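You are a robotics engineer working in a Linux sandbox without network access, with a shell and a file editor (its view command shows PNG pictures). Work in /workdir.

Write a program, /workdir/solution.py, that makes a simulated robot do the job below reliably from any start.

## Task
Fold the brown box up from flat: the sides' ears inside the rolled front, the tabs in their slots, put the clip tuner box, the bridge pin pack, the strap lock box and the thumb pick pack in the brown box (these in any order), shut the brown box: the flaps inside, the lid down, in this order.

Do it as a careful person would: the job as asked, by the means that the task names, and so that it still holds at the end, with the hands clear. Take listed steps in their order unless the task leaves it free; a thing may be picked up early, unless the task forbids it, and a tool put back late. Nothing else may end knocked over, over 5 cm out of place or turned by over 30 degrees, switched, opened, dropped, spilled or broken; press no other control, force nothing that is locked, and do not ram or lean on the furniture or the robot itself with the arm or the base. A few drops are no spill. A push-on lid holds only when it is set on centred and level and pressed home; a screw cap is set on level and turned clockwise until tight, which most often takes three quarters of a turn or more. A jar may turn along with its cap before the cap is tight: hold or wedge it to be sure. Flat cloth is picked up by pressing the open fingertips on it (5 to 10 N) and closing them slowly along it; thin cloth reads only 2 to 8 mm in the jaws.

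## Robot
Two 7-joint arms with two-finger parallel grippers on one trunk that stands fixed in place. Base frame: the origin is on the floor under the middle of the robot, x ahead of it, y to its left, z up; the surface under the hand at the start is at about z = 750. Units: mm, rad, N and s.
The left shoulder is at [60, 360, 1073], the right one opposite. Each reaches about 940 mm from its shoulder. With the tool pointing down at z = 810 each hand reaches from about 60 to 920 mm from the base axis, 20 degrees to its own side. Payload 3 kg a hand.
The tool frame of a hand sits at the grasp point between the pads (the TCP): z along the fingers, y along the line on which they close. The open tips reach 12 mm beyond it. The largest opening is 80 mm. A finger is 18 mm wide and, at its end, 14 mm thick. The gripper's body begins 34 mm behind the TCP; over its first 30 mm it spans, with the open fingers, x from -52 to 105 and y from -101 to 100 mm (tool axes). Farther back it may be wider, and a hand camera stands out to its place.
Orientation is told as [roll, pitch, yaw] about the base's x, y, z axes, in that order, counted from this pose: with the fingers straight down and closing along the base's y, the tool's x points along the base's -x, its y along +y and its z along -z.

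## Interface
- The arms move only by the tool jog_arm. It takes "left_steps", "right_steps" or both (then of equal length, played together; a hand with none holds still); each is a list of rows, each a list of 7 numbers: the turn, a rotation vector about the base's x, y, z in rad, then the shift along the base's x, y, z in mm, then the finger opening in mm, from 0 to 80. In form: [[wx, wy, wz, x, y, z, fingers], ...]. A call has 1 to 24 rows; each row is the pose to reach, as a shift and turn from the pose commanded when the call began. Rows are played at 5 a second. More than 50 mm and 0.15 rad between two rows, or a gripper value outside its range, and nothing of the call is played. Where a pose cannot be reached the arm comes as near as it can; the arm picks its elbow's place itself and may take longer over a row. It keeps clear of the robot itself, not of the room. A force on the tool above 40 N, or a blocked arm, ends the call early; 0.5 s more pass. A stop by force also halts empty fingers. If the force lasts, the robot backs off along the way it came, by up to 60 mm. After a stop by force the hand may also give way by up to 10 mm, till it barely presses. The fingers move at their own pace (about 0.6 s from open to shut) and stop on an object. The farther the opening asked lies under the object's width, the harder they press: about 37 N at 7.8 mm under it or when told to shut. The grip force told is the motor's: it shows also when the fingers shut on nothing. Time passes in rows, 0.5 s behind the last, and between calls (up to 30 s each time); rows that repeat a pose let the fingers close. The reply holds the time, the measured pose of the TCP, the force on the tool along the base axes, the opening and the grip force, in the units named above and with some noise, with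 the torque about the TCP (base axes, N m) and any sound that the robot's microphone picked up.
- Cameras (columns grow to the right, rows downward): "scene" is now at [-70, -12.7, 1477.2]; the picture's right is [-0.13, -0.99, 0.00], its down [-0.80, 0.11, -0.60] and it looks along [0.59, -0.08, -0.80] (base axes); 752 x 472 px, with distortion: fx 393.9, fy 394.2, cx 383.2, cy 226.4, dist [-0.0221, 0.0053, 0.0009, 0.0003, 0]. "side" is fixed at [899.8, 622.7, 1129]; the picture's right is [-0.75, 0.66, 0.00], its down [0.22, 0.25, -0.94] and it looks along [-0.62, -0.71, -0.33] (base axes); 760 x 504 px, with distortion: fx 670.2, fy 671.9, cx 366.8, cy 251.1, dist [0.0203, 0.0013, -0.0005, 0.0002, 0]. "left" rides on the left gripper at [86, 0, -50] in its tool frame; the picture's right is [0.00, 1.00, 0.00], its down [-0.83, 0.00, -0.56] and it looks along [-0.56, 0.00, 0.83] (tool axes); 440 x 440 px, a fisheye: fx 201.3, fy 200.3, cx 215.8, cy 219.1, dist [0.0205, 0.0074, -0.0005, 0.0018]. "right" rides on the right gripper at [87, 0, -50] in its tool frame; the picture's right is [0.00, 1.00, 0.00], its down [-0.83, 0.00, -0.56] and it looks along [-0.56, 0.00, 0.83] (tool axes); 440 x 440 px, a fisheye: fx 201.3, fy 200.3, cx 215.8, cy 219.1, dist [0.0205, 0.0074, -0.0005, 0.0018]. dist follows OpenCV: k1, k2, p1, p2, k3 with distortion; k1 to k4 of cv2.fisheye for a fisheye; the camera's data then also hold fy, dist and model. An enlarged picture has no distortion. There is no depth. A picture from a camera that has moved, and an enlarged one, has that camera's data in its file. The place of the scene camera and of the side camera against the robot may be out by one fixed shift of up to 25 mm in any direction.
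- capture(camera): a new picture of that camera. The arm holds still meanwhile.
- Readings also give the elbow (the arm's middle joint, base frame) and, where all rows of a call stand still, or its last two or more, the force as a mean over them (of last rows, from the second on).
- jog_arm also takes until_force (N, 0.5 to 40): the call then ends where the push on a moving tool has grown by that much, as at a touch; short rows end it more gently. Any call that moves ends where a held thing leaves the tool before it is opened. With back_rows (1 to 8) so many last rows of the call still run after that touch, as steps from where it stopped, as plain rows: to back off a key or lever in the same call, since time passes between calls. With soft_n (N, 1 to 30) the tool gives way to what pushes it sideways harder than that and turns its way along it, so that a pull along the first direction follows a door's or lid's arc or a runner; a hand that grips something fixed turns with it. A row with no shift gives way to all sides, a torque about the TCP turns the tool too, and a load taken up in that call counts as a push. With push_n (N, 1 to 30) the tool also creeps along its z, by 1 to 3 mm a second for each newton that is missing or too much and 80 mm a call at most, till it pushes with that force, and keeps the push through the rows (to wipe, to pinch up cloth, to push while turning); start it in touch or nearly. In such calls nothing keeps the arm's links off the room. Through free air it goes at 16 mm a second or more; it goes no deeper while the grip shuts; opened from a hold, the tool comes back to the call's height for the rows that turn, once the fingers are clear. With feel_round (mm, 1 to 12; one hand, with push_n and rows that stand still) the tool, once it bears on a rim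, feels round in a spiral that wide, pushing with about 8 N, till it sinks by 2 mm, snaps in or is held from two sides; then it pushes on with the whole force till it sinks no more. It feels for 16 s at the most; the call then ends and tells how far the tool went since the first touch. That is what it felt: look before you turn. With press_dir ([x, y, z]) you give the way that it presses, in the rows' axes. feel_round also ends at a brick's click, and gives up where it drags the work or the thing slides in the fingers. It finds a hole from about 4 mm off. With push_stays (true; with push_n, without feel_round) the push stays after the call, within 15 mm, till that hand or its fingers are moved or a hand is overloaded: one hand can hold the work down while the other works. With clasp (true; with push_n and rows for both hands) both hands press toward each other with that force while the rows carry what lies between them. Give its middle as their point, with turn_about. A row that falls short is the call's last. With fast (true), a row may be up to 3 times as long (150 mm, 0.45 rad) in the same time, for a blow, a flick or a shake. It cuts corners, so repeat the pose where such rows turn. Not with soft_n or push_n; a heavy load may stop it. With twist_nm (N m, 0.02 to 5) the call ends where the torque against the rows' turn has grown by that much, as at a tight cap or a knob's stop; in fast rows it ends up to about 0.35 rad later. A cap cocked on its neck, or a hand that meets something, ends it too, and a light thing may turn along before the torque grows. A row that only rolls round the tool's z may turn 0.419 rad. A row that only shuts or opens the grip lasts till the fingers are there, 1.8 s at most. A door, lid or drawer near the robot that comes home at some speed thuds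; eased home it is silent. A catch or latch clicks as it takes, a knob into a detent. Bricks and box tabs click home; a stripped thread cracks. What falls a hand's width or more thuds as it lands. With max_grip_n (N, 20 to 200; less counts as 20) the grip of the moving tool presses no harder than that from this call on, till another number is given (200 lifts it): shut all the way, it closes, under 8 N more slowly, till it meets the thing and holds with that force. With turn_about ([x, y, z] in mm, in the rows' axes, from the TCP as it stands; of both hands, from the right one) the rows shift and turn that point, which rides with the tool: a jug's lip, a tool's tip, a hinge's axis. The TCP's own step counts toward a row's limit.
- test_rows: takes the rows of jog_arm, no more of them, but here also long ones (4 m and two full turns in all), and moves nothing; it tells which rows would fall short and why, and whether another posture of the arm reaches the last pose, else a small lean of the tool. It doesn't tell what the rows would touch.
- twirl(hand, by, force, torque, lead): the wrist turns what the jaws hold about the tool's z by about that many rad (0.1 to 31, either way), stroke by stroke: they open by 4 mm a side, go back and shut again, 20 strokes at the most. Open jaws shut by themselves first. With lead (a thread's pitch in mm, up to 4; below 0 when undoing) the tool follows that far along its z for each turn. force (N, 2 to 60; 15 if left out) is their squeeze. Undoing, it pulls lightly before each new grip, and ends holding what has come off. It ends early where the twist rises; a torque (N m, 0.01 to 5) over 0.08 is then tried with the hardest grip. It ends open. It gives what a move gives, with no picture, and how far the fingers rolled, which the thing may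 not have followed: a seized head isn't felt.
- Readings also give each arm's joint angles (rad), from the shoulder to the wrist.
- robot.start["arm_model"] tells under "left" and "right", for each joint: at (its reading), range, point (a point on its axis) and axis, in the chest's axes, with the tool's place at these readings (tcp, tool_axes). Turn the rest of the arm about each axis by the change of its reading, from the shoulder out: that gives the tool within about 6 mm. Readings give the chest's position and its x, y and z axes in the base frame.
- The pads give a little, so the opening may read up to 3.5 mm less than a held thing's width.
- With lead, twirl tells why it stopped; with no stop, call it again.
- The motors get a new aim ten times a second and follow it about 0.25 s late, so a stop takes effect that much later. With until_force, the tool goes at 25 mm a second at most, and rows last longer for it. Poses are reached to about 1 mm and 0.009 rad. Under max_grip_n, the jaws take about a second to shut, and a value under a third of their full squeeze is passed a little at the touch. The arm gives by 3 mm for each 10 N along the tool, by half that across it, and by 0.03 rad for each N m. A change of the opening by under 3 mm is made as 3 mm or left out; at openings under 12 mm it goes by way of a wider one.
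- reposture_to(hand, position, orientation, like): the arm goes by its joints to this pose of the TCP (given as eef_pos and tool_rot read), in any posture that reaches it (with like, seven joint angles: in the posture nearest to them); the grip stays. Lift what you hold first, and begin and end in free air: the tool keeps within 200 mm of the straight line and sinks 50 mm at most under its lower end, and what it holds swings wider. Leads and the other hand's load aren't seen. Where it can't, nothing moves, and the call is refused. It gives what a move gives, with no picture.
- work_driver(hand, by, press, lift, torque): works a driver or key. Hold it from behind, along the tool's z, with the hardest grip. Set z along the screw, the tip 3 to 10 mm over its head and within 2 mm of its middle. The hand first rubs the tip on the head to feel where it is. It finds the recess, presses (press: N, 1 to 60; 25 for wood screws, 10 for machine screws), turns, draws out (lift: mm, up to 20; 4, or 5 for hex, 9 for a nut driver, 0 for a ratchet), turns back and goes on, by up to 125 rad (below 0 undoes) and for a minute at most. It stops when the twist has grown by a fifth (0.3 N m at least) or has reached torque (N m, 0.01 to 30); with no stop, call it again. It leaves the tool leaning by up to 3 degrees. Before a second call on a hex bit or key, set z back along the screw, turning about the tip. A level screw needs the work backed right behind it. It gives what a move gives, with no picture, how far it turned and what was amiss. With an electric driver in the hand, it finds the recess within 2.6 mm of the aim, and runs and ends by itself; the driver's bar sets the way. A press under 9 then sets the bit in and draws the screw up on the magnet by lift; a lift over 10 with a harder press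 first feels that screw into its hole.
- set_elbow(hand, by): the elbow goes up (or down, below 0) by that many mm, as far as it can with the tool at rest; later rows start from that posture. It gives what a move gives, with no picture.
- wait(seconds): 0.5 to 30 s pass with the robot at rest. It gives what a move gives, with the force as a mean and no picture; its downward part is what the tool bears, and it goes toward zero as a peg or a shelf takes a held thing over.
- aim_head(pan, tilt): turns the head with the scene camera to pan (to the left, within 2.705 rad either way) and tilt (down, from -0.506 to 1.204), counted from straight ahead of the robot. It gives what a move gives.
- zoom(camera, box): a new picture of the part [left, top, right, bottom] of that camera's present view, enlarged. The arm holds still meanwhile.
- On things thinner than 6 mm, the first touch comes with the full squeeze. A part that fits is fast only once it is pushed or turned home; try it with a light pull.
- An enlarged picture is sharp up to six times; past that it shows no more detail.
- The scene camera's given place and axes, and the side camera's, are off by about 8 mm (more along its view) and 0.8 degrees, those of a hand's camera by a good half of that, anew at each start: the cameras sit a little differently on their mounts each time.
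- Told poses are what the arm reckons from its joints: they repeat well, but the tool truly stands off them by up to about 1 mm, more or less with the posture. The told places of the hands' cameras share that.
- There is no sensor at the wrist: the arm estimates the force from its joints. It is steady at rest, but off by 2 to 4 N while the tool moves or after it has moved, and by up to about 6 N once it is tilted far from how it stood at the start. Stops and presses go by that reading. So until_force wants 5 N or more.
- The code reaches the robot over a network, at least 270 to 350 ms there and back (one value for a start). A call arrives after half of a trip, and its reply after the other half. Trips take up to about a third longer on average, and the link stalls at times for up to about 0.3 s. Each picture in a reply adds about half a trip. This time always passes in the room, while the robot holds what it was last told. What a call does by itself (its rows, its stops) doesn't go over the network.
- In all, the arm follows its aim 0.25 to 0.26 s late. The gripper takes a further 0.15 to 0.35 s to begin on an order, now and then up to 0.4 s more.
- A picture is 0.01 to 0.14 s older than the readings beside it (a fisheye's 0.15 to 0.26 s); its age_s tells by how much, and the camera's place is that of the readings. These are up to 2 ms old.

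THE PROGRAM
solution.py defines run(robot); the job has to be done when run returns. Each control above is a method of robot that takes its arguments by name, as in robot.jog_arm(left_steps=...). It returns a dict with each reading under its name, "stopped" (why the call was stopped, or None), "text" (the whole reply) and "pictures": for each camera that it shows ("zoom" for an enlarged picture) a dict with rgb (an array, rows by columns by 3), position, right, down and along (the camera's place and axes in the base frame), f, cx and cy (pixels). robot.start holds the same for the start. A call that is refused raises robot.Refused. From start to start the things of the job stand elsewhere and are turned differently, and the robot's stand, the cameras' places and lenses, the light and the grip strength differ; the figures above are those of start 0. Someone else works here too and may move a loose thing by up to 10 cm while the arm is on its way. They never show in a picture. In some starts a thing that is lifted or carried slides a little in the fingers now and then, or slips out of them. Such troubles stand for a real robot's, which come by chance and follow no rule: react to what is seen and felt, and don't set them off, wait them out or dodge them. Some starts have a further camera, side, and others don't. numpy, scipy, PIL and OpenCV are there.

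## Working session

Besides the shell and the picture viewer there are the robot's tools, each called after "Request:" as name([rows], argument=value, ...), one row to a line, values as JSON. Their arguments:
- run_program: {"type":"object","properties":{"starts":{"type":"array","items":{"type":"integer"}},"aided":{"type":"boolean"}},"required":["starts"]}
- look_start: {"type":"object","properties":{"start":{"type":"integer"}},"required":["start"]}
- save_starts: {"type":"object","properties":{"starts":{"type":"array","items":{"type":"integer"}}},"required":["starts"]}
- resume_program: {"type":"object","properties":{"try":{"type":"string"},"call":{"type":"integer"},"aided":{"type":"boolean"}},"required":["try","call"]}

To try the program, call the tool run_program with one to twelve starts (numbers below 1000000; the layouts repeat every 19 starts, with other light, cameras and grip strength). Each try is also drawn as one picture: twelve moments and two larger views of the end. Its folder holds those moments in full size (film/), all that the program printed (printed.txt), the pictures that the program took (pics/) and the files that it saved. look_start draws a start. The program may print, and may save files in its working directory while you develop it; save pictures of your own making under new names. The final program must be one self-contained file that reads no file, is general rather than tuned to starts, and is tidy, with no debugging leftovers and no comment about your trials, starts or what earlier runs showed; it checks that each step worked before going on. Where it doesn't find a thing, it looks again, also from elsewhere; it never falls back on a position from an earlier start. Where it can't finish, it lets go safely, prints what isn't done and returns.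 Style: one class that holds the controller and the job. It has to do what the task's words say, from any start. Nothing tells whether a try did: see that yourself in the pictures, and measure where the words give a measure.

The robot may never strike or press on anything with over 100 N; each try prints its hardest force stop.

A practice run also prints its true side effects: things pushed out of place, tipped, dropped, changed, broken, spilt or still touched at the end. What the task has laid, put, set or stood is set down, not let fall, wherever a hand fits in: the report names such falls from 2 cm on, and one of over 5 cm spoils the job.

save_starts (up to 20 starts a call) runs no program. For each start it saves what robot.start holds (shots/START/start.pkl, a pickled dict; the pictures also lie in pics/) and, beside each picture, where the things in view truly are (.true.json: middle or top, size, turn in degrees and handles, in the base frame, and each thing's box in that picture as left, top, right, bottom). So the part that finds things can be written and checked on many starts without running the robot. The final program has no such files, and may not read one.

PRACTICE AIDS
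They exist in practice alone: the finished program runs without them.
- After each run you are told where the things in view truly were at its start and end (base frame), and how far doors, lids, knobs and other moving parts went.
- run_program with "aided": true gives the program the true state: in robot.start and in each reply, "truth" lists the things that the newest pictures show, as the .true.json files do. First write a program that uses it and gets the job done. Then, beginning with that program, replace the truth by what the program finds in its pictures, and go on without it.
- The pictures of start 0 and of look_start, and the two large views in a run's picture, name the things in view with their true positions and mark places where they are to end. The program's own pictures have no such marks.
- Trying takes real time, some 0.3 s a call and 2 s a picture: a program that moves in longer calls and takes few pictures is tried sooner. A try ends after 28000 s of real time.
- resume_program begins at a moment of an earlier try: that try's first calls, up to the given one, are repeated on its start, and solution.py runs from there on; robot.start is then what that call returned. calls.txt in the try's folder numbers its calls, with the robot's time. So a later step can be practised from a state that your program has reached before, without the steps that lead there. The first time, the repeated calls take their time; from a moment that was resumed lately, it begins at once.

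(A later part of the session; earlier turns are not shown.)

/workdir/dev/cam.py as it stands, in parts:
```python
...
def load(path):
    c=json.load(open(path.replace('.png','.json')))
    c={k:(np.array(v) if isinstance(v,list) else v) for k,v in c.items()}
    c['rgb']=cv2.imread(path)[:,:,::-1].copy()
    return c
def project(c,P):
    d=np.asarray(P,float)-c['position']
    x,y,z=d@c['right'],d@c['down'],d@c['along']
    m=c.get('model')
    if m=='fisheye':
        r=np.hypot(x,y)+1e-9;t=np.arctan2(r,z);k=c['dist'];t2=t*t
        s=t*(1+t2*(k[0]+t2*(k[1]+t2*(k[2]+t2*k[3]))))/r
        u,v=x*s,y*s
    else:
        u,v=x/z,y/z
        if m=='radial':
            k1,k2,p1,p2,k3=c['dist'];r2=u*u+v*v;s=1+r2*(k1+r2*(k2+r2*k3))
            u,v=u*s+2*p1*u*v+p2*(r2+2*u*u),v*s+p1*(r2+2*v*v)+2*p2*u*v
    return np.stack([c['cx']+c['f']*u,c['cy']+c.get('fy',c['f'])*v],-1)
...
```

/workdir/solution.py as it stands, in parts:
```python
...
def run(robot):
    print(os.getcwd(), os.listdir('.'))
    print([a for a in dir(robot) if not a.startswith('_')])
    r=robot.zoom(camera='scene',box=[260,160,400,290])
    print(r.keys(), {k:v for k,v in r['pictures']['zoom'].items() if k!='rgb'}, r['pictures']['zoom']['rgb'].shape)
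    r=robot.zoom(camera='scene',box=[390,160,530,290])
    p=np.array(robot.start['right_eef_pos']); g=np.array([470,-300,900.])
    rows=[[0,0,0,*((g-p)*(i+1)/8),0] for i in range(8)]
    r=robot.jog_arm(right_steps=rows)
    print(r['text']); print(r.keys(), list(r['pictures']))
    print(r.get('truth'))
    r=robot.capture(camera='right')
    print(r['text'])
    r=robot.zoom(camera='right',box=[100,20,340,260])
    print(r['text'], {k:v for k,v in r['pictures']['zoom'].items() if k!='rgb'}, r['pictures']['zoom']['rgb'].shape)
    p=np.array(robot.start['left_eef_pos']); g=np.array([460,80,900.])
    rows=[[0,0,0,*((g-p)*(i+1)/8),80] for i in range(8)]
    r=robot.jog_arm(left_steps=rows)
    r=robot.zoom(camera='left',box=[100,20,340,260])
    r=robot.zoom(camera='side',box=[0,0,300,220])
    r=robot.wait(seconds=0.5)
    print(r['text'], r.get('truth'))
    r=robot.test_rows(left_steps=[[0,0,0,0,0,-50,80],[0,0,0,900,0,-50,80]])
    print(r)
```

View /tmp/r001.png

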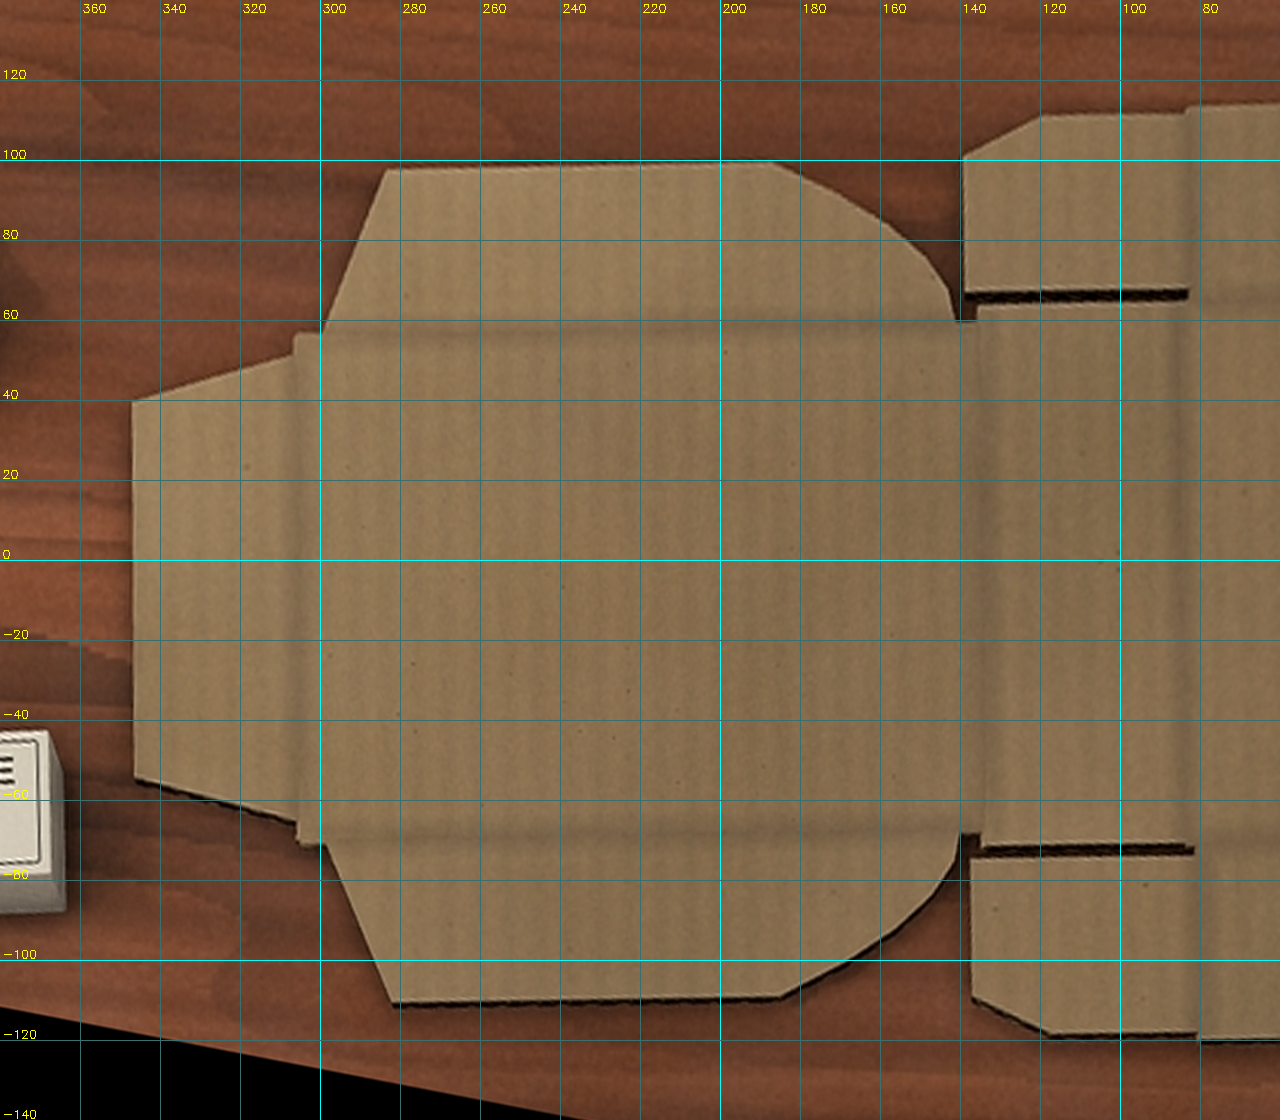

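View /tmp/r002.png

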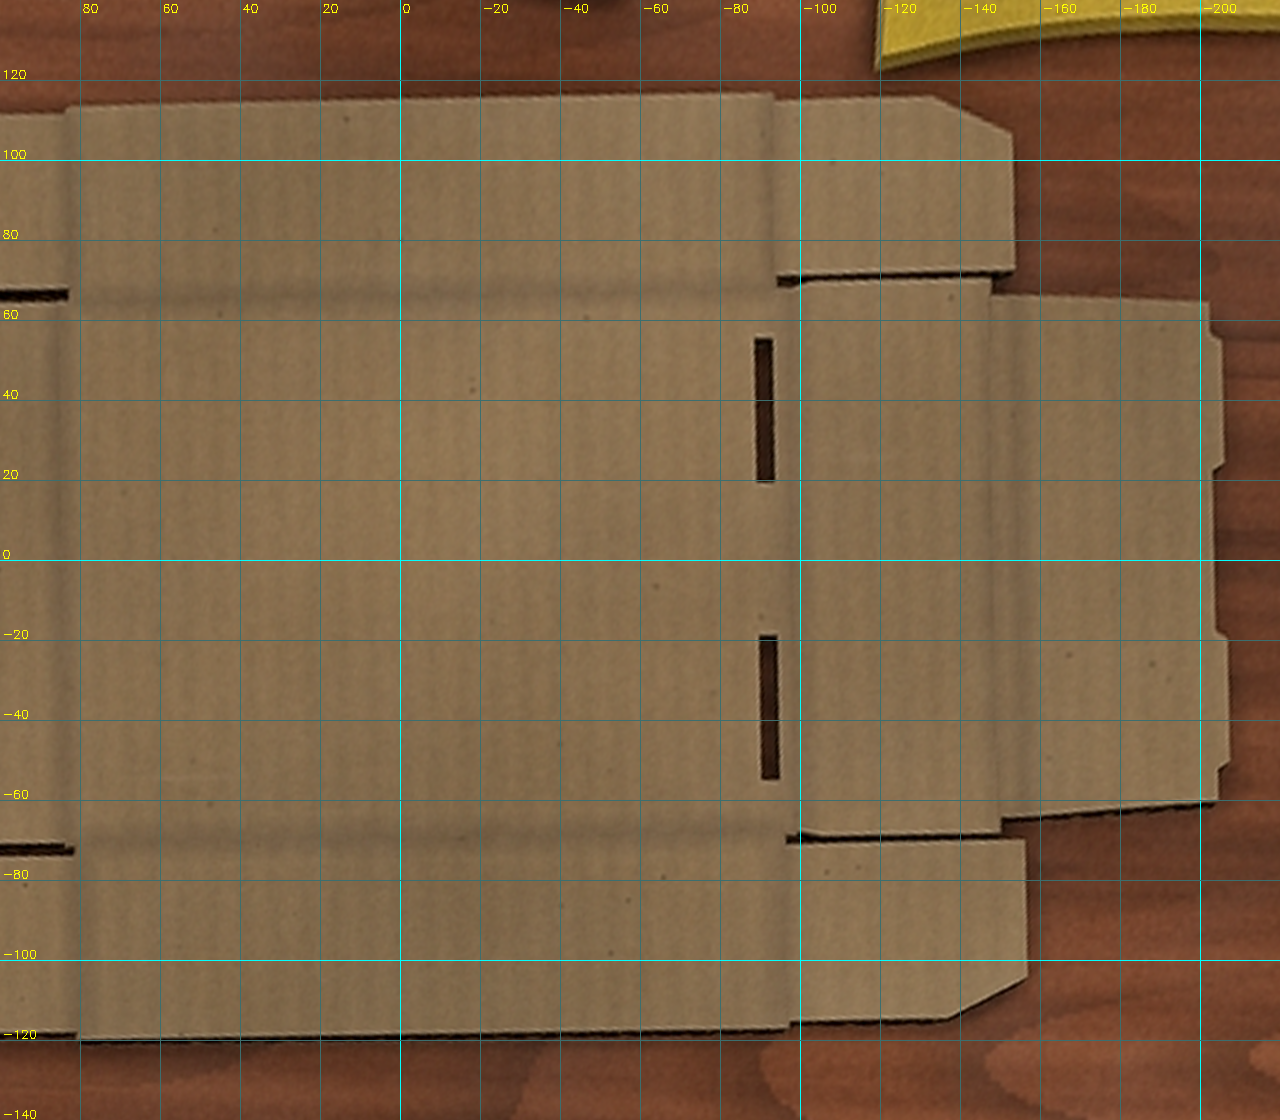

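```bash
cd /workdir/dev; cat > lib.py <<'E'
import numpy as np, cv2, json
from scipy.spatial.transform import Rotation as Rot
R0=np.diag([-1.,1.,-1.])
def rv(v): return Rot.from_rotvec(np.asarray(v,float)).as_matrix()
def rx(d): return rv([np.radians(d),0,0])
def ry(d): return rv([0,np.radians(d),0])
def rz(d): return rv([0,0,np.radians(d)])
def lg(R): return Rot.from_matrix(R).as_rotvec()
def A(*a): return np.array(a,float)
def project(c,P):
    d=np.asarray(P,float)-c['position']
    x,y,z=d@c['right'],d@c['down'],d@c['along']
    m=c.get('model')
    if m=='fisheye':
        r=np.hypot(x,y)+1e-9;t=np.arctan2(r,z);k=c['dist'];t2=t*t
        s=t*(1+t2*(k[0]+t2*(k[1]+t2*(k[2]+t2*k[3]))))/r
        u,v=x*s,y*s
    else:
        u,v=x/z,y/z
        if m=='radial':
            k1,k2,p1,p2,k3=c['dist'];r2=u*u+v*v;s=1+r2*(k1+r2*(k2+r2*k3))
            u,v=u*s+2*p1*u*v+p2*(r2+2*u*u),v*s+p1*(r2+2*v*v)+2*p2*u*v
    return np.stack([c['cx']+c['f']*u,c['cy']+c.get('fy',c['f'])*v],-1)
class Bot:
    def __init__(s,robot):
        s.r=robot;s.last=robot.start;s.f=open('log.txt','w');s.cmd={};s.w={};s.T={};s.n=0
        s.cams=dict(robot.start.get('pictures',{}))
        s.take(robot.start)
        if 'left_eef_pos' not in s.last: s.take(robot.wait(seconds=0.5))
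        for h in('left','right'): s.sync(h);s.w[h]=s.last[h+'_width']
    def log(s,*a):
        print(*[np.round(x,1) if isinstance(x,(np.ndarray,float)) else x for x in a],file=s.f,flush=True)
    def take(s,r):
        if 'left_eef_pos' in r: s.last=r
        for t in r.get('truth') or []: s.T[t['name'].replace('brown box ','')]=t
        s.fresh=[t['name'].replace('brown box ','') for t in r.get('truth') or []]
        return r
    def meas(s,h):
        return np.array(s.last[h+'_eef_pos']),Rot.from_euler('xyz',s.last[h+'_tool_rot']).as_matrix()@R0
    def F(s,h): return np.array(s.last.get(h+'_mean force',s.last[h+'_ft_force']))
    def sync(s,h): s.cmd[h]=s.meas(h)
    def frame(s,org=None,yaw=None):
        if org is None:
            b=s.T['brown box'];org=b['centre'][:2];yaw=b['yaw']
            if 'lid flap' in s.T and abs(s.T['lid flap']['pivot'][2]-751)<2 and 'inner wall' in s.T and abs(s.T['inner wall']['pivot'][2]-751)<2:
                d=np.array(s.T['lid flap']['pivot'])-s.T['inner wall']['pivot'];yaw=np.degrees(np.arctan2(-d[0],d[1]))
        s.O=A(org[0],org[1],750);s.B=rz(yaw)
    def W(s,p,R): return s.O+s.B@p,s.B@R
    def inbox(s,h):
        p,R=s.meas(h);return s.B.T@(p-s.O),s.B.T@R
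    def state(s,tag=''):
        o=[]
        for n in s.fresh:
            t=s.T[n]
            if 'now' in t and 'hex' not in n:
                o.append(f"{''.join(w[0] if w in('left','right') else w[:2] for w in n.split())}={t['now']:.0f}")
                if 'ear' in n:
                    q=s.B.T@(np.array(t['pivot'])-s.O);o[-1]+=f"(s{np.degrees(np.arctan2(q[2]-1.4,abs(q[0])-68.6)):.0f})"
            elif n in('right side','left side'): o.append(f"{n}={t['now']}")
        b=s.T.get('brown box')
        if b: o.append(f"box{np.round(s.B.T@(np.array(b['centre'])-s.O))} y{b['yaw']} t{b['tilt']}")
        s.log('  S',tag,' '.join(o))
    def hand(s,h,tag=''):
        p,R=s.inbox(h);s.log('  H',tag,h,p,'w',s.last[h+'_width'],'F',s.B.T@s.F(h),'g',s.last[h+'_grasp_force'])
    def dense(s,h,path,v,om):
        """path: list of (p,R,w) in the base frame -> one pose per row"""
        p0,Ra=s.cmd[h];out=[]
        for p,R,w in path:
            d=lg(R@Ra.T);n=max(1,int(np.ceil(max(np.linalg.norm(p-p0)/v,np.linalg.norm(d)/om))))
            for i in range(1,n+1): out.append((p0+(p-p0)*i/n,rv(d*i/n)@Ra,w))
            p0,Ra=p,R
        return out
    def go(s,left=None,right=None,v=40,om=0.14,box=True,**kw):
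        P={}
        for h,path in(('left',left),('right',right)):
            if path is None: continue
            if isinstance(path,tuple): path=[path]
            path=[(*(s.W(np.asarray(q[0],float),q[1]) if box else (np.asarray(q[0],float),q[1])),q[2] if len(q)>2 else s.w[h]) for q in path]
            P[h]=s.dense(h,path,v,om)
        N=max(map(len,P.values()))
        for h in P: P[h]+=[P[h][-1]]*(N-len(P[h]))
        for k in range(0,N,24):
            a={}
            for h in P:
                p0,Ra=s.cmd[h];a[h+'_steps']=[[*map(float,lg(R@Ra.T)),*map(float,p-p0),float(w)] for p,R,w in P[h][k:k+24]]
            r=s.take(s.r.jog_arm(**a,**kw));s.n+=1
            for h in P: q=P[h][k:k+24][-1];s.cmd[h]=q[:2];s.w[h]=q[2]
            extra=[l for l in r['text'].split('\n') if not l.startswith(('left_','right_','chest','head','time','left joints','right joints'))]
            if extra or r['stopped']: s.log('  !',r['stopped'],extra)
            if r['stopped'] or 'push_n' in kw or 'soft_n' in kw:
                for h in P: s.sync(h)
            if r['stopped']: return r['stopped']
    def wait(s,t=0.5): s.take(s.r.wait(seconds=t))
    def cap(s,c):
        r=s.take(s.r.capture(camera=c));s.cams[c]=r['pictures'][c];return s.cams[c]
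    def look(s,c,p=(0,0,20),half=170,box=True,name=None):
        if c not in s.cams or c in('left','right'): s.cap(c)
        cam=s.cams[c];P=s.O+s.B@np.asarray(p,float) if box else np.asarray(p,float)
        u,v=project(cam,P);k=half*cam['f']/np.linalg.norm(P-cam['position']);H,W=cam['rgb'].shape[:2]
        r=s.take(s.r.zoom(camera=c,box=[int(max(0,u-k)),int(max(0,v-k*H/W)),int(min(W,u+k)),int(min(H,v+k*H/W))]))
        if name: cv2.imwrite(f'v_{name}.png',r['pictures']['zoom']['rgb'][:,:,::-1])
        return r['pictures']['zoom']
def tool(yaw=0,tilt=0,toward=0):
    """fingers down, turned by yaw about z; then the hand's body leaned by tilt toward the bearing 'toward'"""
    return rz(toward)@ry(tilt)@rz(-toward)@rz(yaw)@R0
E
cat > mk.sh <<'E'
#!/bin/bash
cat /workdir/dev/lib.py /workdir/dev/$1 > /workdir/solution.py
E
chmod +x mk.sh
cat > e1.py <<'E'
def run(robot):
    b=Bot(robot);b.frame()
    c=b.cams['side'];P=c['position']+520*c['along']
    for nm,R,w in(('a',np.stack([c['along'],-c['right'],c['down']],1),40),('b',np.stack([c['right'],c['along'],c['down']],1),40)):
        R=R.copy();R[:,1]=np.cross(R[:,2],R[:,0]);R=Rot.from_matrix(R).as_matrix()
        b.go(left=(P,R,w),box=False);b.wait()
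        p,Rm=b.meas('left');b.log(nm,p.tolist(),Rm.tolist(),b.last['left_width'])
        b.look('side',P-15*c['down'],45,False,nm+'1');b.look('side',P-70*c['down'],160,False,nm+'2')
E
./mk.sh e1.py
```

```text
(no output)
```

Request:
run_program(starts=[0], aided=true)

```text
start 0: the program ran to its end; ended at 10 s after 8 calls; force stops 0; side effects: none; picture: runs/003_start0/film.png
truly, at the start (base frame, mm): brown box middle [470.0, -182.0, 751.0], turned 3.0 degrees; clip tuner box middle [413.0, -466.0, 759.0], turned -106.0 degrees; brown box inside top [470.0, -181.0, 753.0], turned 3.0 degrees; bridge pin pack middle [383.0, 216.0, 758.0], turned -86.0 degrees; strap lock box middle [568.0, -462.0, 759.0], turned 48.0 degrees; thumb pick pack middle [511.0, 246.0, 758.0], turned -52.0 degrees; brown box inner wall middle [480.0, -355.0, 751.0], turned to 0.0 degrees (shut 90.0, open 0.0); brown box wall top middle [478.0, -327.0, 751.0], turned to -0.0 degrees (shut 90.0, open 0.0); brown box right front ear middle [571.0, -294.0, 751.0], turned to -0.0 degrees (shut 90.0, open 0.0); brown box front wall middle [477.0, -299.0, 751.0], turned to -0.0 degrees (shut 90.0, open 0.0); cross screwdriver middle [645.0, 120.0, 765.0], turned -97.0 degrees; brown box left front ear middle [383.0, -305.0, 751.0], turned to -0.0 degrees (shut 90.0, open 0.0); largest hex key middle [727.0, 130.0, 765.0], turned to -0.0 degrees (shut 0.0, open 180.0); microfibre cloth middle [737.0, -402.0, 753.0], its own corners [[602.0, -290.0, 753.0], [623.0, -528.0, 754.0], [864.0, -509.0, 753.0], [843.0, -271.0, 753.0]], 100% lying open; second hex key middle [733.0, 136.0, 765.0], turned to -0.0 degrees (shut 0.0, open 180.0); third hex key middle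 [737.0, 141.0, 765.0], turned to -0.0 degrees (shut 0.0, open 180.0)
truly, at the end (base frame, mm): brown box middle [470.0, -182.0, 751.0], turned 3.0 degrees; clip tuner box middle [413.0, -466.0, 759.0], turned -106.0 degrees; brown box inside top [470.0, -181.0, 753.0], turned 3.0 degrees; bridge pin pack middle [383.0, 216.0, 758.0], turned -86.0 degrees; strap lock box middle [568.0, -462.0, 759.0], turned 48.0 degrees; thumb pick pack middle [511.0, 246.0, 758.0], turned -52.0 degrees; cross screwdriver middle [645.0, 120.0, 765.0], turned -97.0 degrees; guitar pick middle [669.0, 336.0, 752.0], turned -60.0 degrees; brown box inner wall middle [480.0, -355.0, 751.0], turned to 0.0 degrees (shut 90.0, open 0.0); brown box wall top middle [478.0, -327.0, 751.0], turned to -0.0 degrees (shut 90.0, open 0.0); pick tray middle [670.0, 370.0, 759.0], turned -90.0 degrees; guitar pick middle [668.0, 371.0, 753.0], turned -85.0 degrees; brown box right front ear middle [571.0, -294.0, 751.0], turned to -0.0 degrees (shut 90.0, open 0.0); brown box lid flap middle [450.0, 152.0, 751.0], turned to 0.0 degrees (shut 90.0, open 0.0); brown box front wall middle [477.0, -299.0, 751.0], turned to -0.0 degrees (shut 90.0, open 0.0); guitar pick middle [668.0, 405.0, 752.0], turned -110.0 degrees
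truly, parts that move: brown box inner wall turns from 90 (shut) to 0 (open) degrees: 0 at the start, 0 to 0 on the way, 0 at the end; brown box wall top turns from 90 (shut) to 0 (open) degrees: -0 at the start, -0 to -0 on the way, -0 at the end; brown box right front ear turns from 90 (shut) to 0 (open) degrees: -0 at the start, -0 to -0 on the way, -0 at the end; brown box front wall turns from 90 (shut) to 0 (open) degrees: -0 at the start, -0 to -0 on the way, -0 at the end; brown box left front ear turns from 90 (shut) to 0 (open) degrees: -0 at the start, -0 to -0 on the way, -0 at the end; largest hex key turns from 0 (shut) to 180 (open) degrees: -0 at the start, -0 to -0 on the way, -0 at the end; second hex key turns from 0 (shut) to 180 (open) degrees: -0 at the start, -0 to -0 on the way, -0 at the end; third hex key turns from 0 (shut) to 180 (open) degrees: -0 at the start, -0 to -0 on the way, -0 at the end
```

```bash
cd /workdir/runs/003_start0; cat log.txt; python3 -c "
import cv2,numpy as np
a=[cv2.imread(f'v_{n}.png') for n in('a1','a2','b1','b2')]
cv2.imwrite('/tmp/g.png',np.vstack([np.hstack(a[:2]),np.hstack(a[2:])]))"; for f in pics/*zoom.json; do python3 -c "
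import json,sys;c=json.load(open('$f'));print(c['f'],c['cx'],c['cy'])"; done
```

```text
a [576.9, 252.1, 958.5] [[-0.621809458865062, -0.7528267132585277, 0.21588176548819757], [-0.7121233897407916, 0.658216047162501, 0.24419646402406534], [-0.3259344637346948, -0.001890783471116264, -0.9453904750354967]] 40.0
b [576.5, 252.8, 958.6] [[-0.7544372463575361, 0.619884655640483, 0.21579493740571898], [0.6563721820038219, 0.7124983134309192, 0.2480357072069205], [-1.3877787807814457e-17, 0.32876916987390314, -0.9444103096326429]] 40.0
4391.4 385.3 380.1
1247.6 380.5 419.8
4391.4 385.3 380.1
1247.6 380.5 419.8
```

View /tmp/g.png

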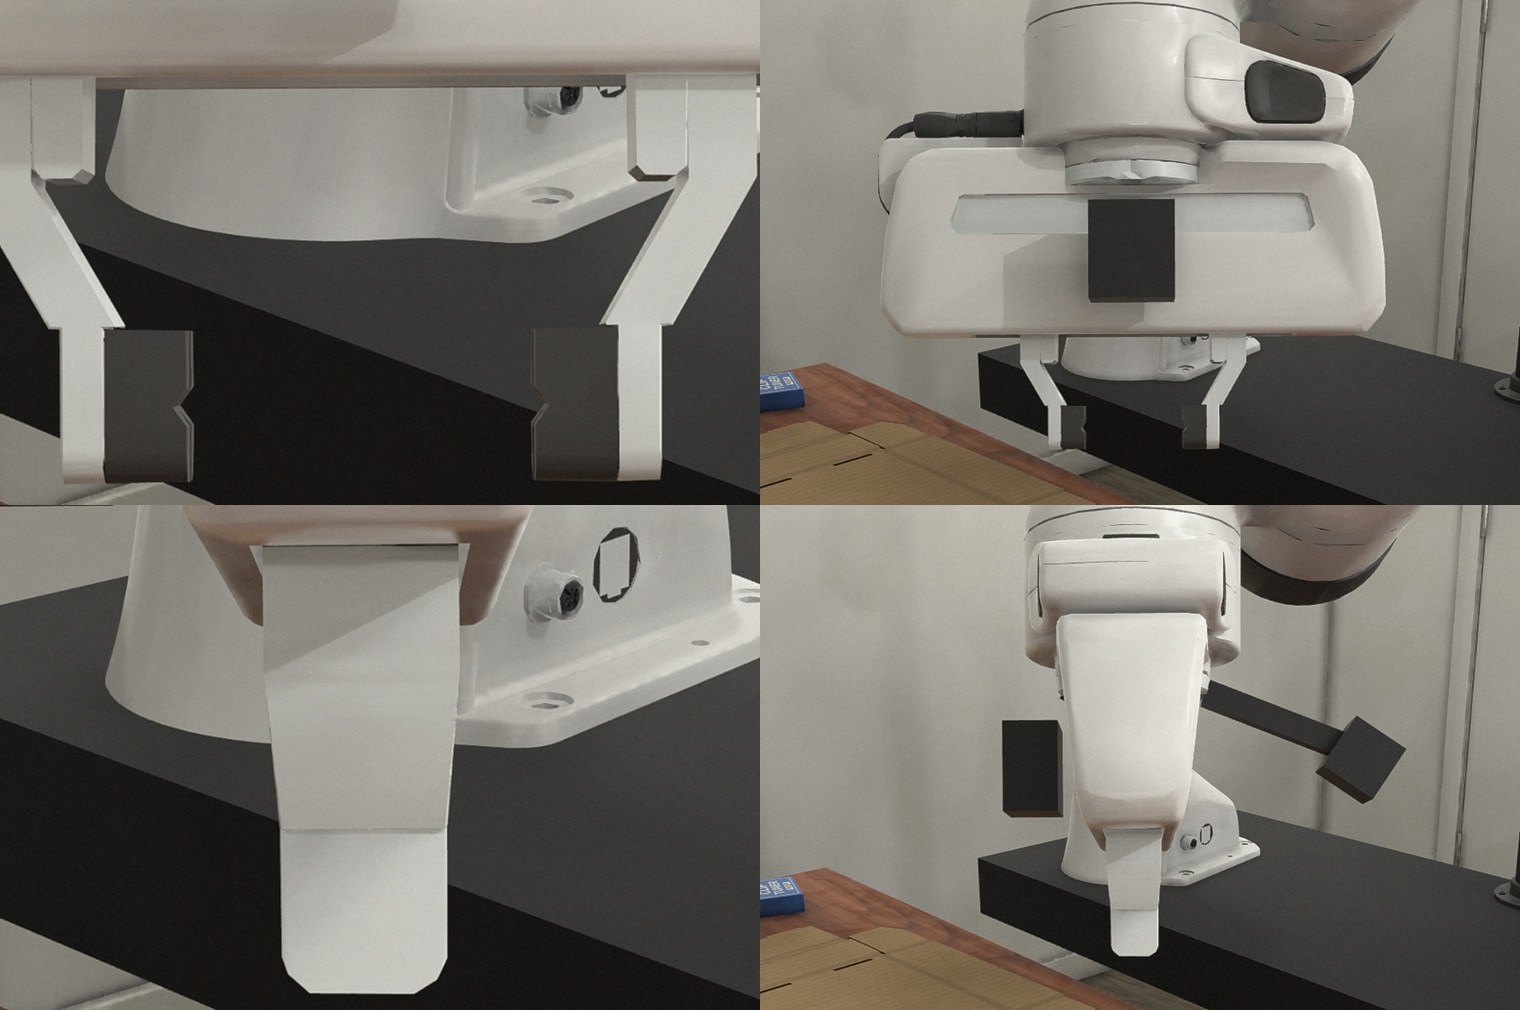

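```bash
cd /workdir/dev; cat >> lib.py <<'E'
def at(P,R,q,w):
    """pose that puts the tool's point q at P"""
    return (np.asarray(P,float)-R@np.asarray(q,float),R,w)
def pad(R,d,w):
    """tip edge of the pad of the finger that lies toward direction d"""
    return A(0,np.sign(R[:,1]@np.asarray(d,float))*w/2,11.5)
E
cat > e2.py <<'E'
def run(robot):
    b=Bot(robot);b.frame((470,-182),3.4)
    RL=tool(-90,20,90);RR=tool(90,4,0);q=pad(RR,(1,0,0),80)
    b.go(left=at((0,65,60),RL,(0,0,12),0),right=at((126,-45,60),RR,q,80))
    b.go(left=at((0,65,12),RL,(0,0,12),0),right=at((126,-45,8),RR,q,80))
    b.hand('left');b.hand('right')
    b.go(left=at((0,65,-5),RL,(0,0,12),0),until_force=12,v=2);b.hand('left','pressed')
    b.go(right=at((126,-45,-5),RR,q,80),until_force=5,v=1.5);b.hand('right','table')
    p,R=b.inbox('right');z=(p+R@q)[2];b.log('z',z)
    b.go(right=at((126,-45,z+1.5),RR,q,80));b.hand('right','free')
    b.go(right=at((110,-45,z+1.5),RR,q,80),until_force=5,v=1.5);b.hand('right','edge')
    p,R=b.inbox('right');e=p+R@q;b.log('edge',e);r=e[0]-68.6-0.5
    def arc(a0,a1,rr): return [at((68.6+rr*np.cos(a),-45,e[2]+rr*np.sin(a)),RR,q,80) for a in np.radians(np.linspace(a0,a1,6))]
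    for a in(0,15,30):
        b.go(right=arc(a,a+15,r));b.hand('right',a+15);b.look('side',(60,-45,20),150,name=f'a{a+15}');b.state()
    b.go(right=at((68.6+r*.707+25,-45,r*.707+10),RR,q,80));b.look('side',(60,-45,20),150,name=f'b');b.state('free')
E
./mk.sh e2.py
cat > show.py <<'E'
import sys,glob,os,cv2,numpy as np
d=sorted(glob.glob('/workdir/runs/*'))[-1] if len(sys.argv)<2 or sys.argv[1]=='-' else glob.glob(f'/workdir/runs/{sys.argv[1]}*')[0]
print(d);print(open(d+'/log.txt').read() if os.path.exists(d+'/log.txt') else '');print(open(d+'/calls.txt').read().strip().split('\n')[-1])
fs=sorted(glob.glob(d+'/v_*.png'),key=os.path.getmtime)
if len(sys.argv)>2: fs=[d+f'/v_{n}.png' for n in sys.argv[2].split(',')]
if fs:
    n=len(fs);c=1 if n==1 else 2 if n<=4 else 3 if n<=9 else 4;w=min(760,1500//c);h=w*2//3;ims=[]
    for f in fs:
        im=cv2.imread(f);k=min(w/im.shape[1],h/im.shape[0]);im=cv2.resize(im,None,fx=k,fy=k,interpolation=cv2.INTER_AREA);o=np.zeros((h,w,3),np.uint8);o[:im.shape[0],:im.shape[1]]=im[:h,:w]
        cv2.putText(o,os.path.basename(f)[2:-4],(5,18),0,.6,(0,255,255),2);ims.append(o)
    while len(ims)%c: ims.append(ims[0]*0)
    cv2.imwrite('/tmp/v.png',np.vstack([np.hstack(ims[i:i+c]) for i in range(0,len(ims),c)]))
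E
```

```text
(no output)
```

Request:
run_program(starts=[0], aided=true)

```text
start 0: the program ran to its end; ended at 23 s after 14 calls; force stops 0; side effects: order box is still touched; picture: runs/004_start0/film.png
truly, at the start (base frame, mm): brown box middle [470.0, -182.0, 751.0], turned 3.0 degrees; clip tuner box middle [413.0, -466.0, 759.0], turned -106.0 degrees; brown box inside top [470.0, -181.0, 753.0], turned 3.0 degrees; bridge pin pack middle [383.0, 216.0, 758.0], turned -86.0 degrees; strap lock box middle [568.0, -462.0, 759.0], turned 48.0 degrees; thumb pick pack middle [511.0, 246.0, 758.0], turned -52.0 degrees; brown box inner wall middle [480.0, -355.0, 751.0], turned to 0.0 degrees (shut 90.0, open 0.0); brown box wall top middle [478.0, -327.0, 751.0], turned to -0.0 degrees (shut 90.0, open 0.0); brown box right front ear middle [571.0, -294.0, 751.0], turned to -0.0 degrees (shut 90.0, open 0.0); brown box front wall middle [477.0, -299.0, 751.0], turned to -0.0 degrees (shut 90.0, open 0.0); cross screwdriver middle [645.0, 120.0, 765.0], turned -97.0 degrees; brown box left front ear middle [383.0, -305.0, 751.0], turned to -0.0 degrees (shut 90.0, open 0.0); largest hex key middle [727.0, 130.0, 765.0], turned to -0.0 degrees (shut 0.0, open 180.0); microfibre cloth middle [737.0, -402.0, 753.0], its own corners [[602.0, -290.0, 753.0], [623.0, -528.0, 754.0], [864.0, -509.0, 753.0], [843.0, -271.0, 753.0]], 100% lying open; second hex key middle [733.0, 136.0, 765.0], turned to -0.0 degrees (shut 0.0, open 180.0); third hex key middle [737.0, 141.0, 765.0], turned to -0.0 degrees (shut 0.0, open 180.0)
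truly, at the end (base frame, mm): brown box middle [463.0, -183.0, 751.0], turned 1.0 degrees; clip tuner box middle [413.0, -466.0, 759.0], turned -106.0 degrees; brown box inside top [463.0, -181.0, 753.0], turned 1.0 degrees; bridge pin pack middle [383.0, 216.0, 758.0], turned -86.0 degrees; strap lock box middle [568.0, -462.0, 759.0], turned 48.0 degrees; thumb pick pack middle [511.0, 246.0, 758.0], turned -52.0 degrees; brown box back wall middle [461.0, -66.0, 751.0], turned to 0.0 degrees (shut 90.0, open 0.0); brown box right side middle [557.0, -182.0, 752.0], turned to 0.0 degrees (shut 90.0, open 0.0); brown box right front ear middle [558.0, -299.0, 752.0], turned to -0.0 degrees (shut 90.0, open 0.0); brown box right back ear middle [555.0, -66.0, 752.0], turned to 0.0 degrees (shut 90.0, open 0.0); marker pen middle [635.0, -160.0, 759.0], turned -99.0 degrees; brown box left back ear middle [367.0, -68.0, 752.0], turned to 0.0 degrees (shut 90.0, open 0.0); brown box left side middle [369.0, -184.0, 752.0], turned to 0.0 degrees (shut 90.0, open 0.0); brown box front wall middle [464.0, -300.0, 752.0], turned to 0.0 degrees (shut 90.0, open 0.0); brown box wall top middle [464.0, -328.0, 752.0], turned to -0.0 degrees (shut 90.0, open 0.0); brown box lid middle [460.0, 45.0, 751.0], turned to -0.0 degrees (shut 90.0, open 0.0)
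truly, parts that move: brown box inner wall turns from 90 (shut) to 0 (open) degrees: 0 at the start, 0 to 0 on the way, -0 at the end; brown box wall top turns from 90 (shut) to 0 (open) degrees: -0 at the start, -0 to -0 on the way, -0 at the end; brown box right front ear turns from 90 (shut) to 0 (open) degrees: -0 at the start, -0 to -0 on the way, -0 at the end; brown box front wall turns from 90 (shut) to 0 (open) degrees: -0 at the start, -0 to -0 on the way, 0 at the end; brown box left front ear turns from 90 (shut) to 0 (open) degrees: -0 at the start, -0 to -0 on the way, -0 at the end; largest hex key turns from 0 (shut) to 180 (open) degrees: -0 at the start, -0 to -0 on the way, -0 at the end; second hex key turns from 0 (shut) to 180 (open) degrees: -0 at the start, -0 to -0 on the way, -0 at the end; third hex key turns from 0 (shut) to 180 (open) degrees: -0 at the start, -0 to -0 on the way, -0 at the end
```

```bash
cd /workdir/dev; python3 show.py
```

```text
/workdir/runs/004_start0
  H  left [-0.3 68.8 23.7] w 0.0 F [ 1.  -1.2  0.4] g 25.4
  H  right [ 86.6 -45.   22.9] w 80.0 F [0.5 0.2 1.2] g 0.1
  ! stopped in row 8 (left hand): the force on the tool changed by as much as was asked; the commanded pose now lies on the row's line, as far along as the tool got ["stopped in row 8 (left hand): the force on the tool changed by as much as was asked; the commanded pose now lies on the row's line, as far along as the tool got"]
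  H pressed left [ 0.1 69.1 17.7] w 0.0 F [ 1.4 -1.6  0. ] g 24.9
  ! stopped in row 7 (right hand): the force on the tool changed by as much as was asked; the commanded pose now lies on the row's line, as far along as the tool got ["stopped in row 7 (right hand): the force on the tool changed by as much as was asked; the commanded pose now lies on the row's line, as far along as the tool got"]
  H table right [ 86.5 -45.3  16.2] w 80.0 F [-0.2  0.6  1.8] g 0.0
z 1.9
  H free right [ 87.5 -45.5  17.2] w 80.0 F [0.3 0.7 0.3] g 0.0
  H edge right [ 71.2 -44.6  17.3] w 80.0 F [ 1.2 -0.8  1. ] g 0.0
edge [110.3 -44.7   3. ]
  H 15 right [ 69.7 -45.   28.1] w 80.0 F [ 0.6 -0.5 -0.9] g 0.0
  S  bawa=0 rsi=0 rfrea=-0(s2) rbaea=0(s2) lbaea=0(s1) frwa=0 lsi=0 wato=-0 inwa=-0 box[-7. -1.  1.] y1.0 t0
  H 30 right [ 65.7 -44.8  37.8] w 80.0 F [ 0.7 -0.   0.1] g 0.1
  S  bawa=0 rsi=0 rfrea=-0(s2) rbaea=0(s2) lbaea=0(s1) frwa=0 lsi=0 wato=-0 inwa=-0 box[-7. -1.  1.] y1.0 t0
  H 45 right [ 58.9 -45.4  46. ] w 80.0 F [ 1.4 -0.1 -0.4] g 0.1
  S  bawa=0 rsi=0 rfrea=-0(s2) rbaea=0(s2) lbaea=0(s1) frwa=-0 lsi=0 wato=-0 inwa=-0 box[-7. -1.  1.] y1.0 t0
  S free bawa=0 rsi=0 rfrea=-0(s2) rbaea=0(s2) lbaea=0(s1) lsi=0 frwa=0 wato=-0 li=-0 box[-7. -1.  1.] y1.0 t0

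14 22.3 s zoom
```

View /tmp/v.png

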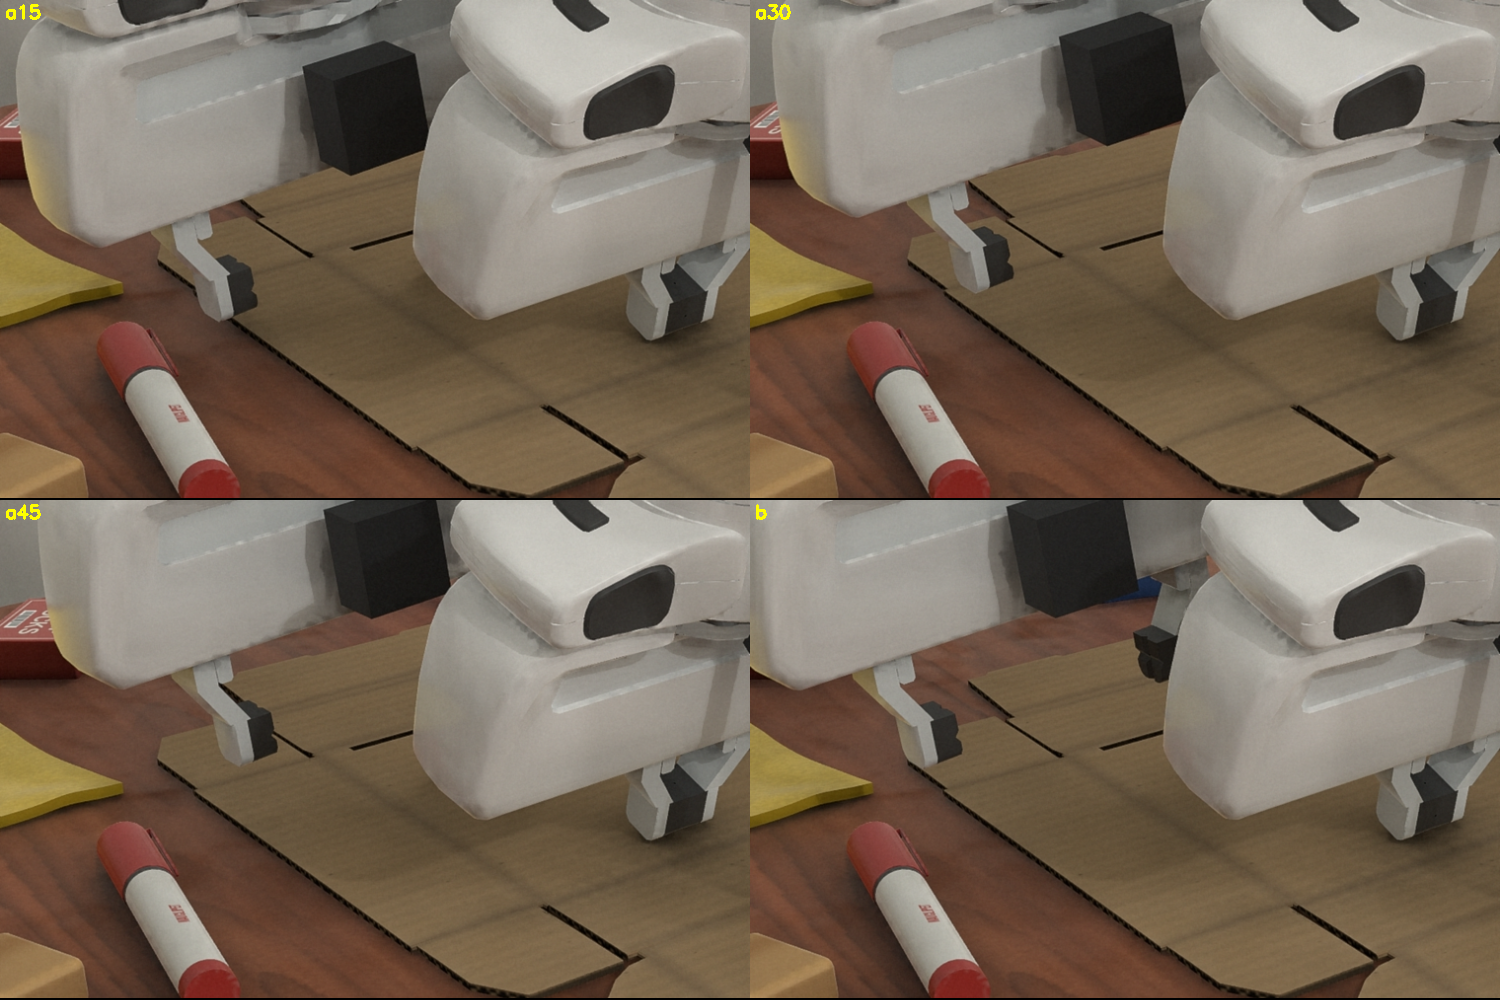

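```bash
cd /workdir/dev; python3 - <<'E'
s=open('lib.py').read()
s=s.replace("""            if extra or r['stopped']: s.log('  !',r['stopped'],extra)""","""            extra=[l for l in extra if l!=r['stopped']]
            if extra or r['stopped']: s.log('  !',(r['stopped'] or '').split(';')[0][:110],extra or '')""")
open('lib.py','w').write(s)
E
cat > e2.py <<'E'
def run(robot):
    b=Bot(robot);b.frame((470,-182),3.4)
    RL=tool(-90,20,90);RR=tool(90,4,0);q=pad(RR,(1,0,0),80)
    b.go(left=at((0,65,60),RL,(0,0,12),0),right=at((126,-45,60),RR,q,80))
    b.go(left=at((0,65,12),RL,(0,0,12),0),right=at((126,-45,8),RR,q,80))
    b.go(left=at((0,65,0),RL,(0,0,12),0),right=at((126,-45,1.5),RR,q,80),v=3);b.hand('left','pressed');b.hand('right','table')
    for x in(119,117.5,116,114.5):
        b.go(right=at((x,-45,1.5),RR,q,80),v=3);b.hand('right',x)
    r=114.5-68.6
    def arc(a0,a1,rr): return [at((68.6+rr*np.cos(a),-45,1.5+rr*np.sin(a)),RR,q,80) for a in np.radians(np.linspace(a0,a1,6))]
    for a in(0,15,30):
        b.go(right=arc(a,a+15,r));b.hand('right',a+15);b.hand('left');b.look('side',(60,-45,20),150,name=f'a{a+15}');b.state()
    b.go(right=at((68.6+r*.707+25,-45,r*.707+10),RR,q,80));b.look('side',(60,-45,20),150,name=f'b');b.state('free')
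E
./mk.sh e2.py
```

```text
(no output)
```

Request:
run_program(starts=[0], aided=true)

```text
start 0: the program ran to its end; ended at 20 s after 15 calls; force stops 0; side effects: order box is still touched; picture: runs/005_start0/film.png
truly, at the start (base frame, mm): brown box middle [470.0, -182.0, 751.0], turned 3.0 degrees; clip tuner box middle [413.0, -466.0, 759.0], turned -106.0 degrees; brown box inside top [470.0, -181.0, 753.0], turned 3.0 degrees; bridge pin pack middle [383.0, 216.0, 758.0], turned -86.0 degrees; strap lock box middle [568.0, -462.0, 759.0], turned 48.0 degrees; thumb pick pack middle [511.0, 246.0, 758.0], turned -52.0 degrees; brown box inner wall middle [480.0, -355.0, 751.0], turned to 0.0 degrees (shut 90.0, open 0.0); brown box wall top middle [478.0, -327.0, 751.0], turned to -0.0 degrees (shut 90.0, open 0.0); brown box right front ear middle [571.0, -294.0, 751.0], turned to -0.0 degrees (shut 90.0, open 0.0); brown box front wall middle [477.0, -299.0, 751.0], turned to -0.0 degrees (shut 90.0, open 0.0); cross screwdriver middle [645.0, 120.0, 765.0], turned -97.0 degrees; brown box left front ear middle [383.0, -305.0, 751.0], turned to -0.0 degrees (shut 90.0, open 0.0); largest hex key middle [727.0, 130.0, 765.0], turned to -0.0 degrees (shut 0.0, open 180.0); microfibre cloth middle [737.0, -402.0, 753.0], its own corners [[602.0, -290.0, 753.0], [623.0, -528.0, 754.0], [864.0, -509.0, 753.0], [843.0, -271.0, 753.0]], 100% lying open; second hex key middle [733.0, 136.0, 765.0], turned to -0.0 degrees (shut 0.0, open 180.0); third hex key middle [737.0, 141.0, 765.0], turned to -0.0 degrees (shut 0.0, open 180.0)
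truly, at the end (base frame, mm): brown box middle [468.0, -184.0, 751.0], turned 2.0 degrees; clip tuner box middle [413.0, -466.0, 759.0], turned -106.0 degrees; brown box inside top [468.0, -182.0, 753.0], turned 2.0 degrees; bridge pin pack middle [383.0, 216.0, 758.0], turned -86.0 degrees; strap lock box middle [568.0, -462.0, 759.0], turned 48.0 degrees; thumb pick pack middle [511.0, 246.0, 758.0], turned -52.0 degrees; brown box back wall middle [464.0, -67.0, 751.0], turned to 0.1 degrees (shut 90.0, open 0.0); brown box right side middle [562.0, -180.0, 752.0], turned to 0.9 degrees (shut 90.0, open 0.0); brown box right front ear middle [566.0, -298.0, 752.0], turned to -0.0 degrees (shut 90.0, open 0.0); brown box left back ear middle [370.0, -71.0, 752.0], turned to 0.1 degrees (shut 90.0, open 0.0); brown box right back ear middle [558.0, -64.0, 752.0], turned to 0.0 degrees (shut 90.0, open 0.0); marker pen middle [635.0, -160.0, 759.0], turned -99.0 degrees; brown box left side middle [374.0, -187.0, 752.0], turned to 0.1 degrees (shut 90.0, open 0.0); brown box front wall middle [472.0, -300.0, 752.0], turned to 0.0 degrees (shut 90.0, open 0.0); brown box wall top middle [473.0, -329.0, 752.0], turned to -0.0 degrees (shut 90.0, open 0.0); brown box lid middle [460.0, 45.0, 752.0], turned to -0.1 degrees (shut 90.0, open 0.0)
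truly, parts that move: brown box inner wall turns from 90 (shut) to 0 (open) degrees: 0 at the start, 0 to 0 on the way, -0 at the end; brown box wall top turns from 90 (shut) to 0 (open) degrees: -0 at the start, -0 to -0 on the way, -0 at the end; brown box right front ear turns from 90 (shut) to 0 (open) degrees: -0 at the start, -0 to -0 on the way, -0 at the end; brown box front wall turns from 90 (shut) to 0 (open) degrees: -0 at the start, -0 to 0.1 on the way, 0 at the end; brown box left front ear turns from 90 (shut) to 0 (open) degrees: -0 at the start, -0 to -0 on the way, -0 at the end; largest hex key turns from 0 (shut) to 180 (open) degrees: -0 at the start, -0 to -0 on the way, -0 at the end; second hex key turns from 0 (shut) to 180 (open) degrees: -0 at the start, -0 to -0 on the way, -0 at the end; third hex key turns from 0 (shut) to 180 (open) degrees: -0 at the start, -0 to -0 on the way, -0 at the end
```

```bash
cd /workdir/dev; python3 show.py
```

```text
/workdir/runs/005_start0
  H pressed left [-0.1 68.7 17.4] w 0.0 F [-1.4  2.1 13.9] g 24.9
  H table right [ 86.9 -44.5  16.3] w 80.0 F [ 0.8 -0.5  1.9] g 0.0
  H 119 right [ 80.5 -44.3  15.9] w 80.0 F [ 2.1 -0.6  2.4] g 0.0
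  H 117.5 right [ 79.4 -45.3  16.5] w 80.0 F [ 5.1 -0.3  0.6] g 0.3
  H 116 right [ 78.8 -45.7  16.3] w 80.0 F [ 6.3 -0.9  1.3] g 0.6
  H 114.5 right [ 77.5 -46.4  16.9] w 80.0 F [ 7.2 -1.6  1.3] g 0.0
  H 15 right [ 73.7 -44.7  27.7] w 80.0 F [-0.2 -0.1 -0.5] g 0.0
  H  left [-0.7 68.1 17.4] w 0.0 F [-1.8 -1.1 13.1] g 25.3
  S  bawa=0 rsi=1 rfrea=-0(s2) lbaea=0(s-1) rbaea=0(s1) frwa=0 lsi=0 wato=-0 inwa=-0 box[-2. -1.  1.] y2.0 t0
  H 30 right [ 69.2 -44.7  39.2] w 80.0 F [ 0.4 -0.2 -0.9] g 0.1
  H  left [-0.6 68.1 17.4] w 0.0 F [-1.9 -1.1 13.4] g 25.3
  S  bawa=0 rsi=1 rfrea=-0(s2) lbaea=0(s-1) rbaea=0(s1) frwa=0 lsi=0 wato=-0 inwa=-0 box[-2. -1.  1.] y2.0 t0
  H 45 right [ 62.1 -44.4  48.9] w 80.0 F [ 1.3 -0.2  0.1] g 0.1
  H  left [-0.5 68.  17.4] w 0.0 F [-2.3 -0.6 14.6] g 24.9
  S  bawa=0 rsi=1 rfrea=-0(s2) lbaea=0(s-1) rbaea=0(s1) frwa=0 lsi=0 wato=-0 inwa=-0 box[-2. -1.  1.] y2.0 t0
  S free bawa=0 rsi=1 rfrea=-0(s2) lbaea=0(s-1) rbaea=0(s1) lsi=0 frwa=0 wato=-0 li=-0 box[-2. -2.  1.] y2.0 t0

15 19.7 s zoom
```

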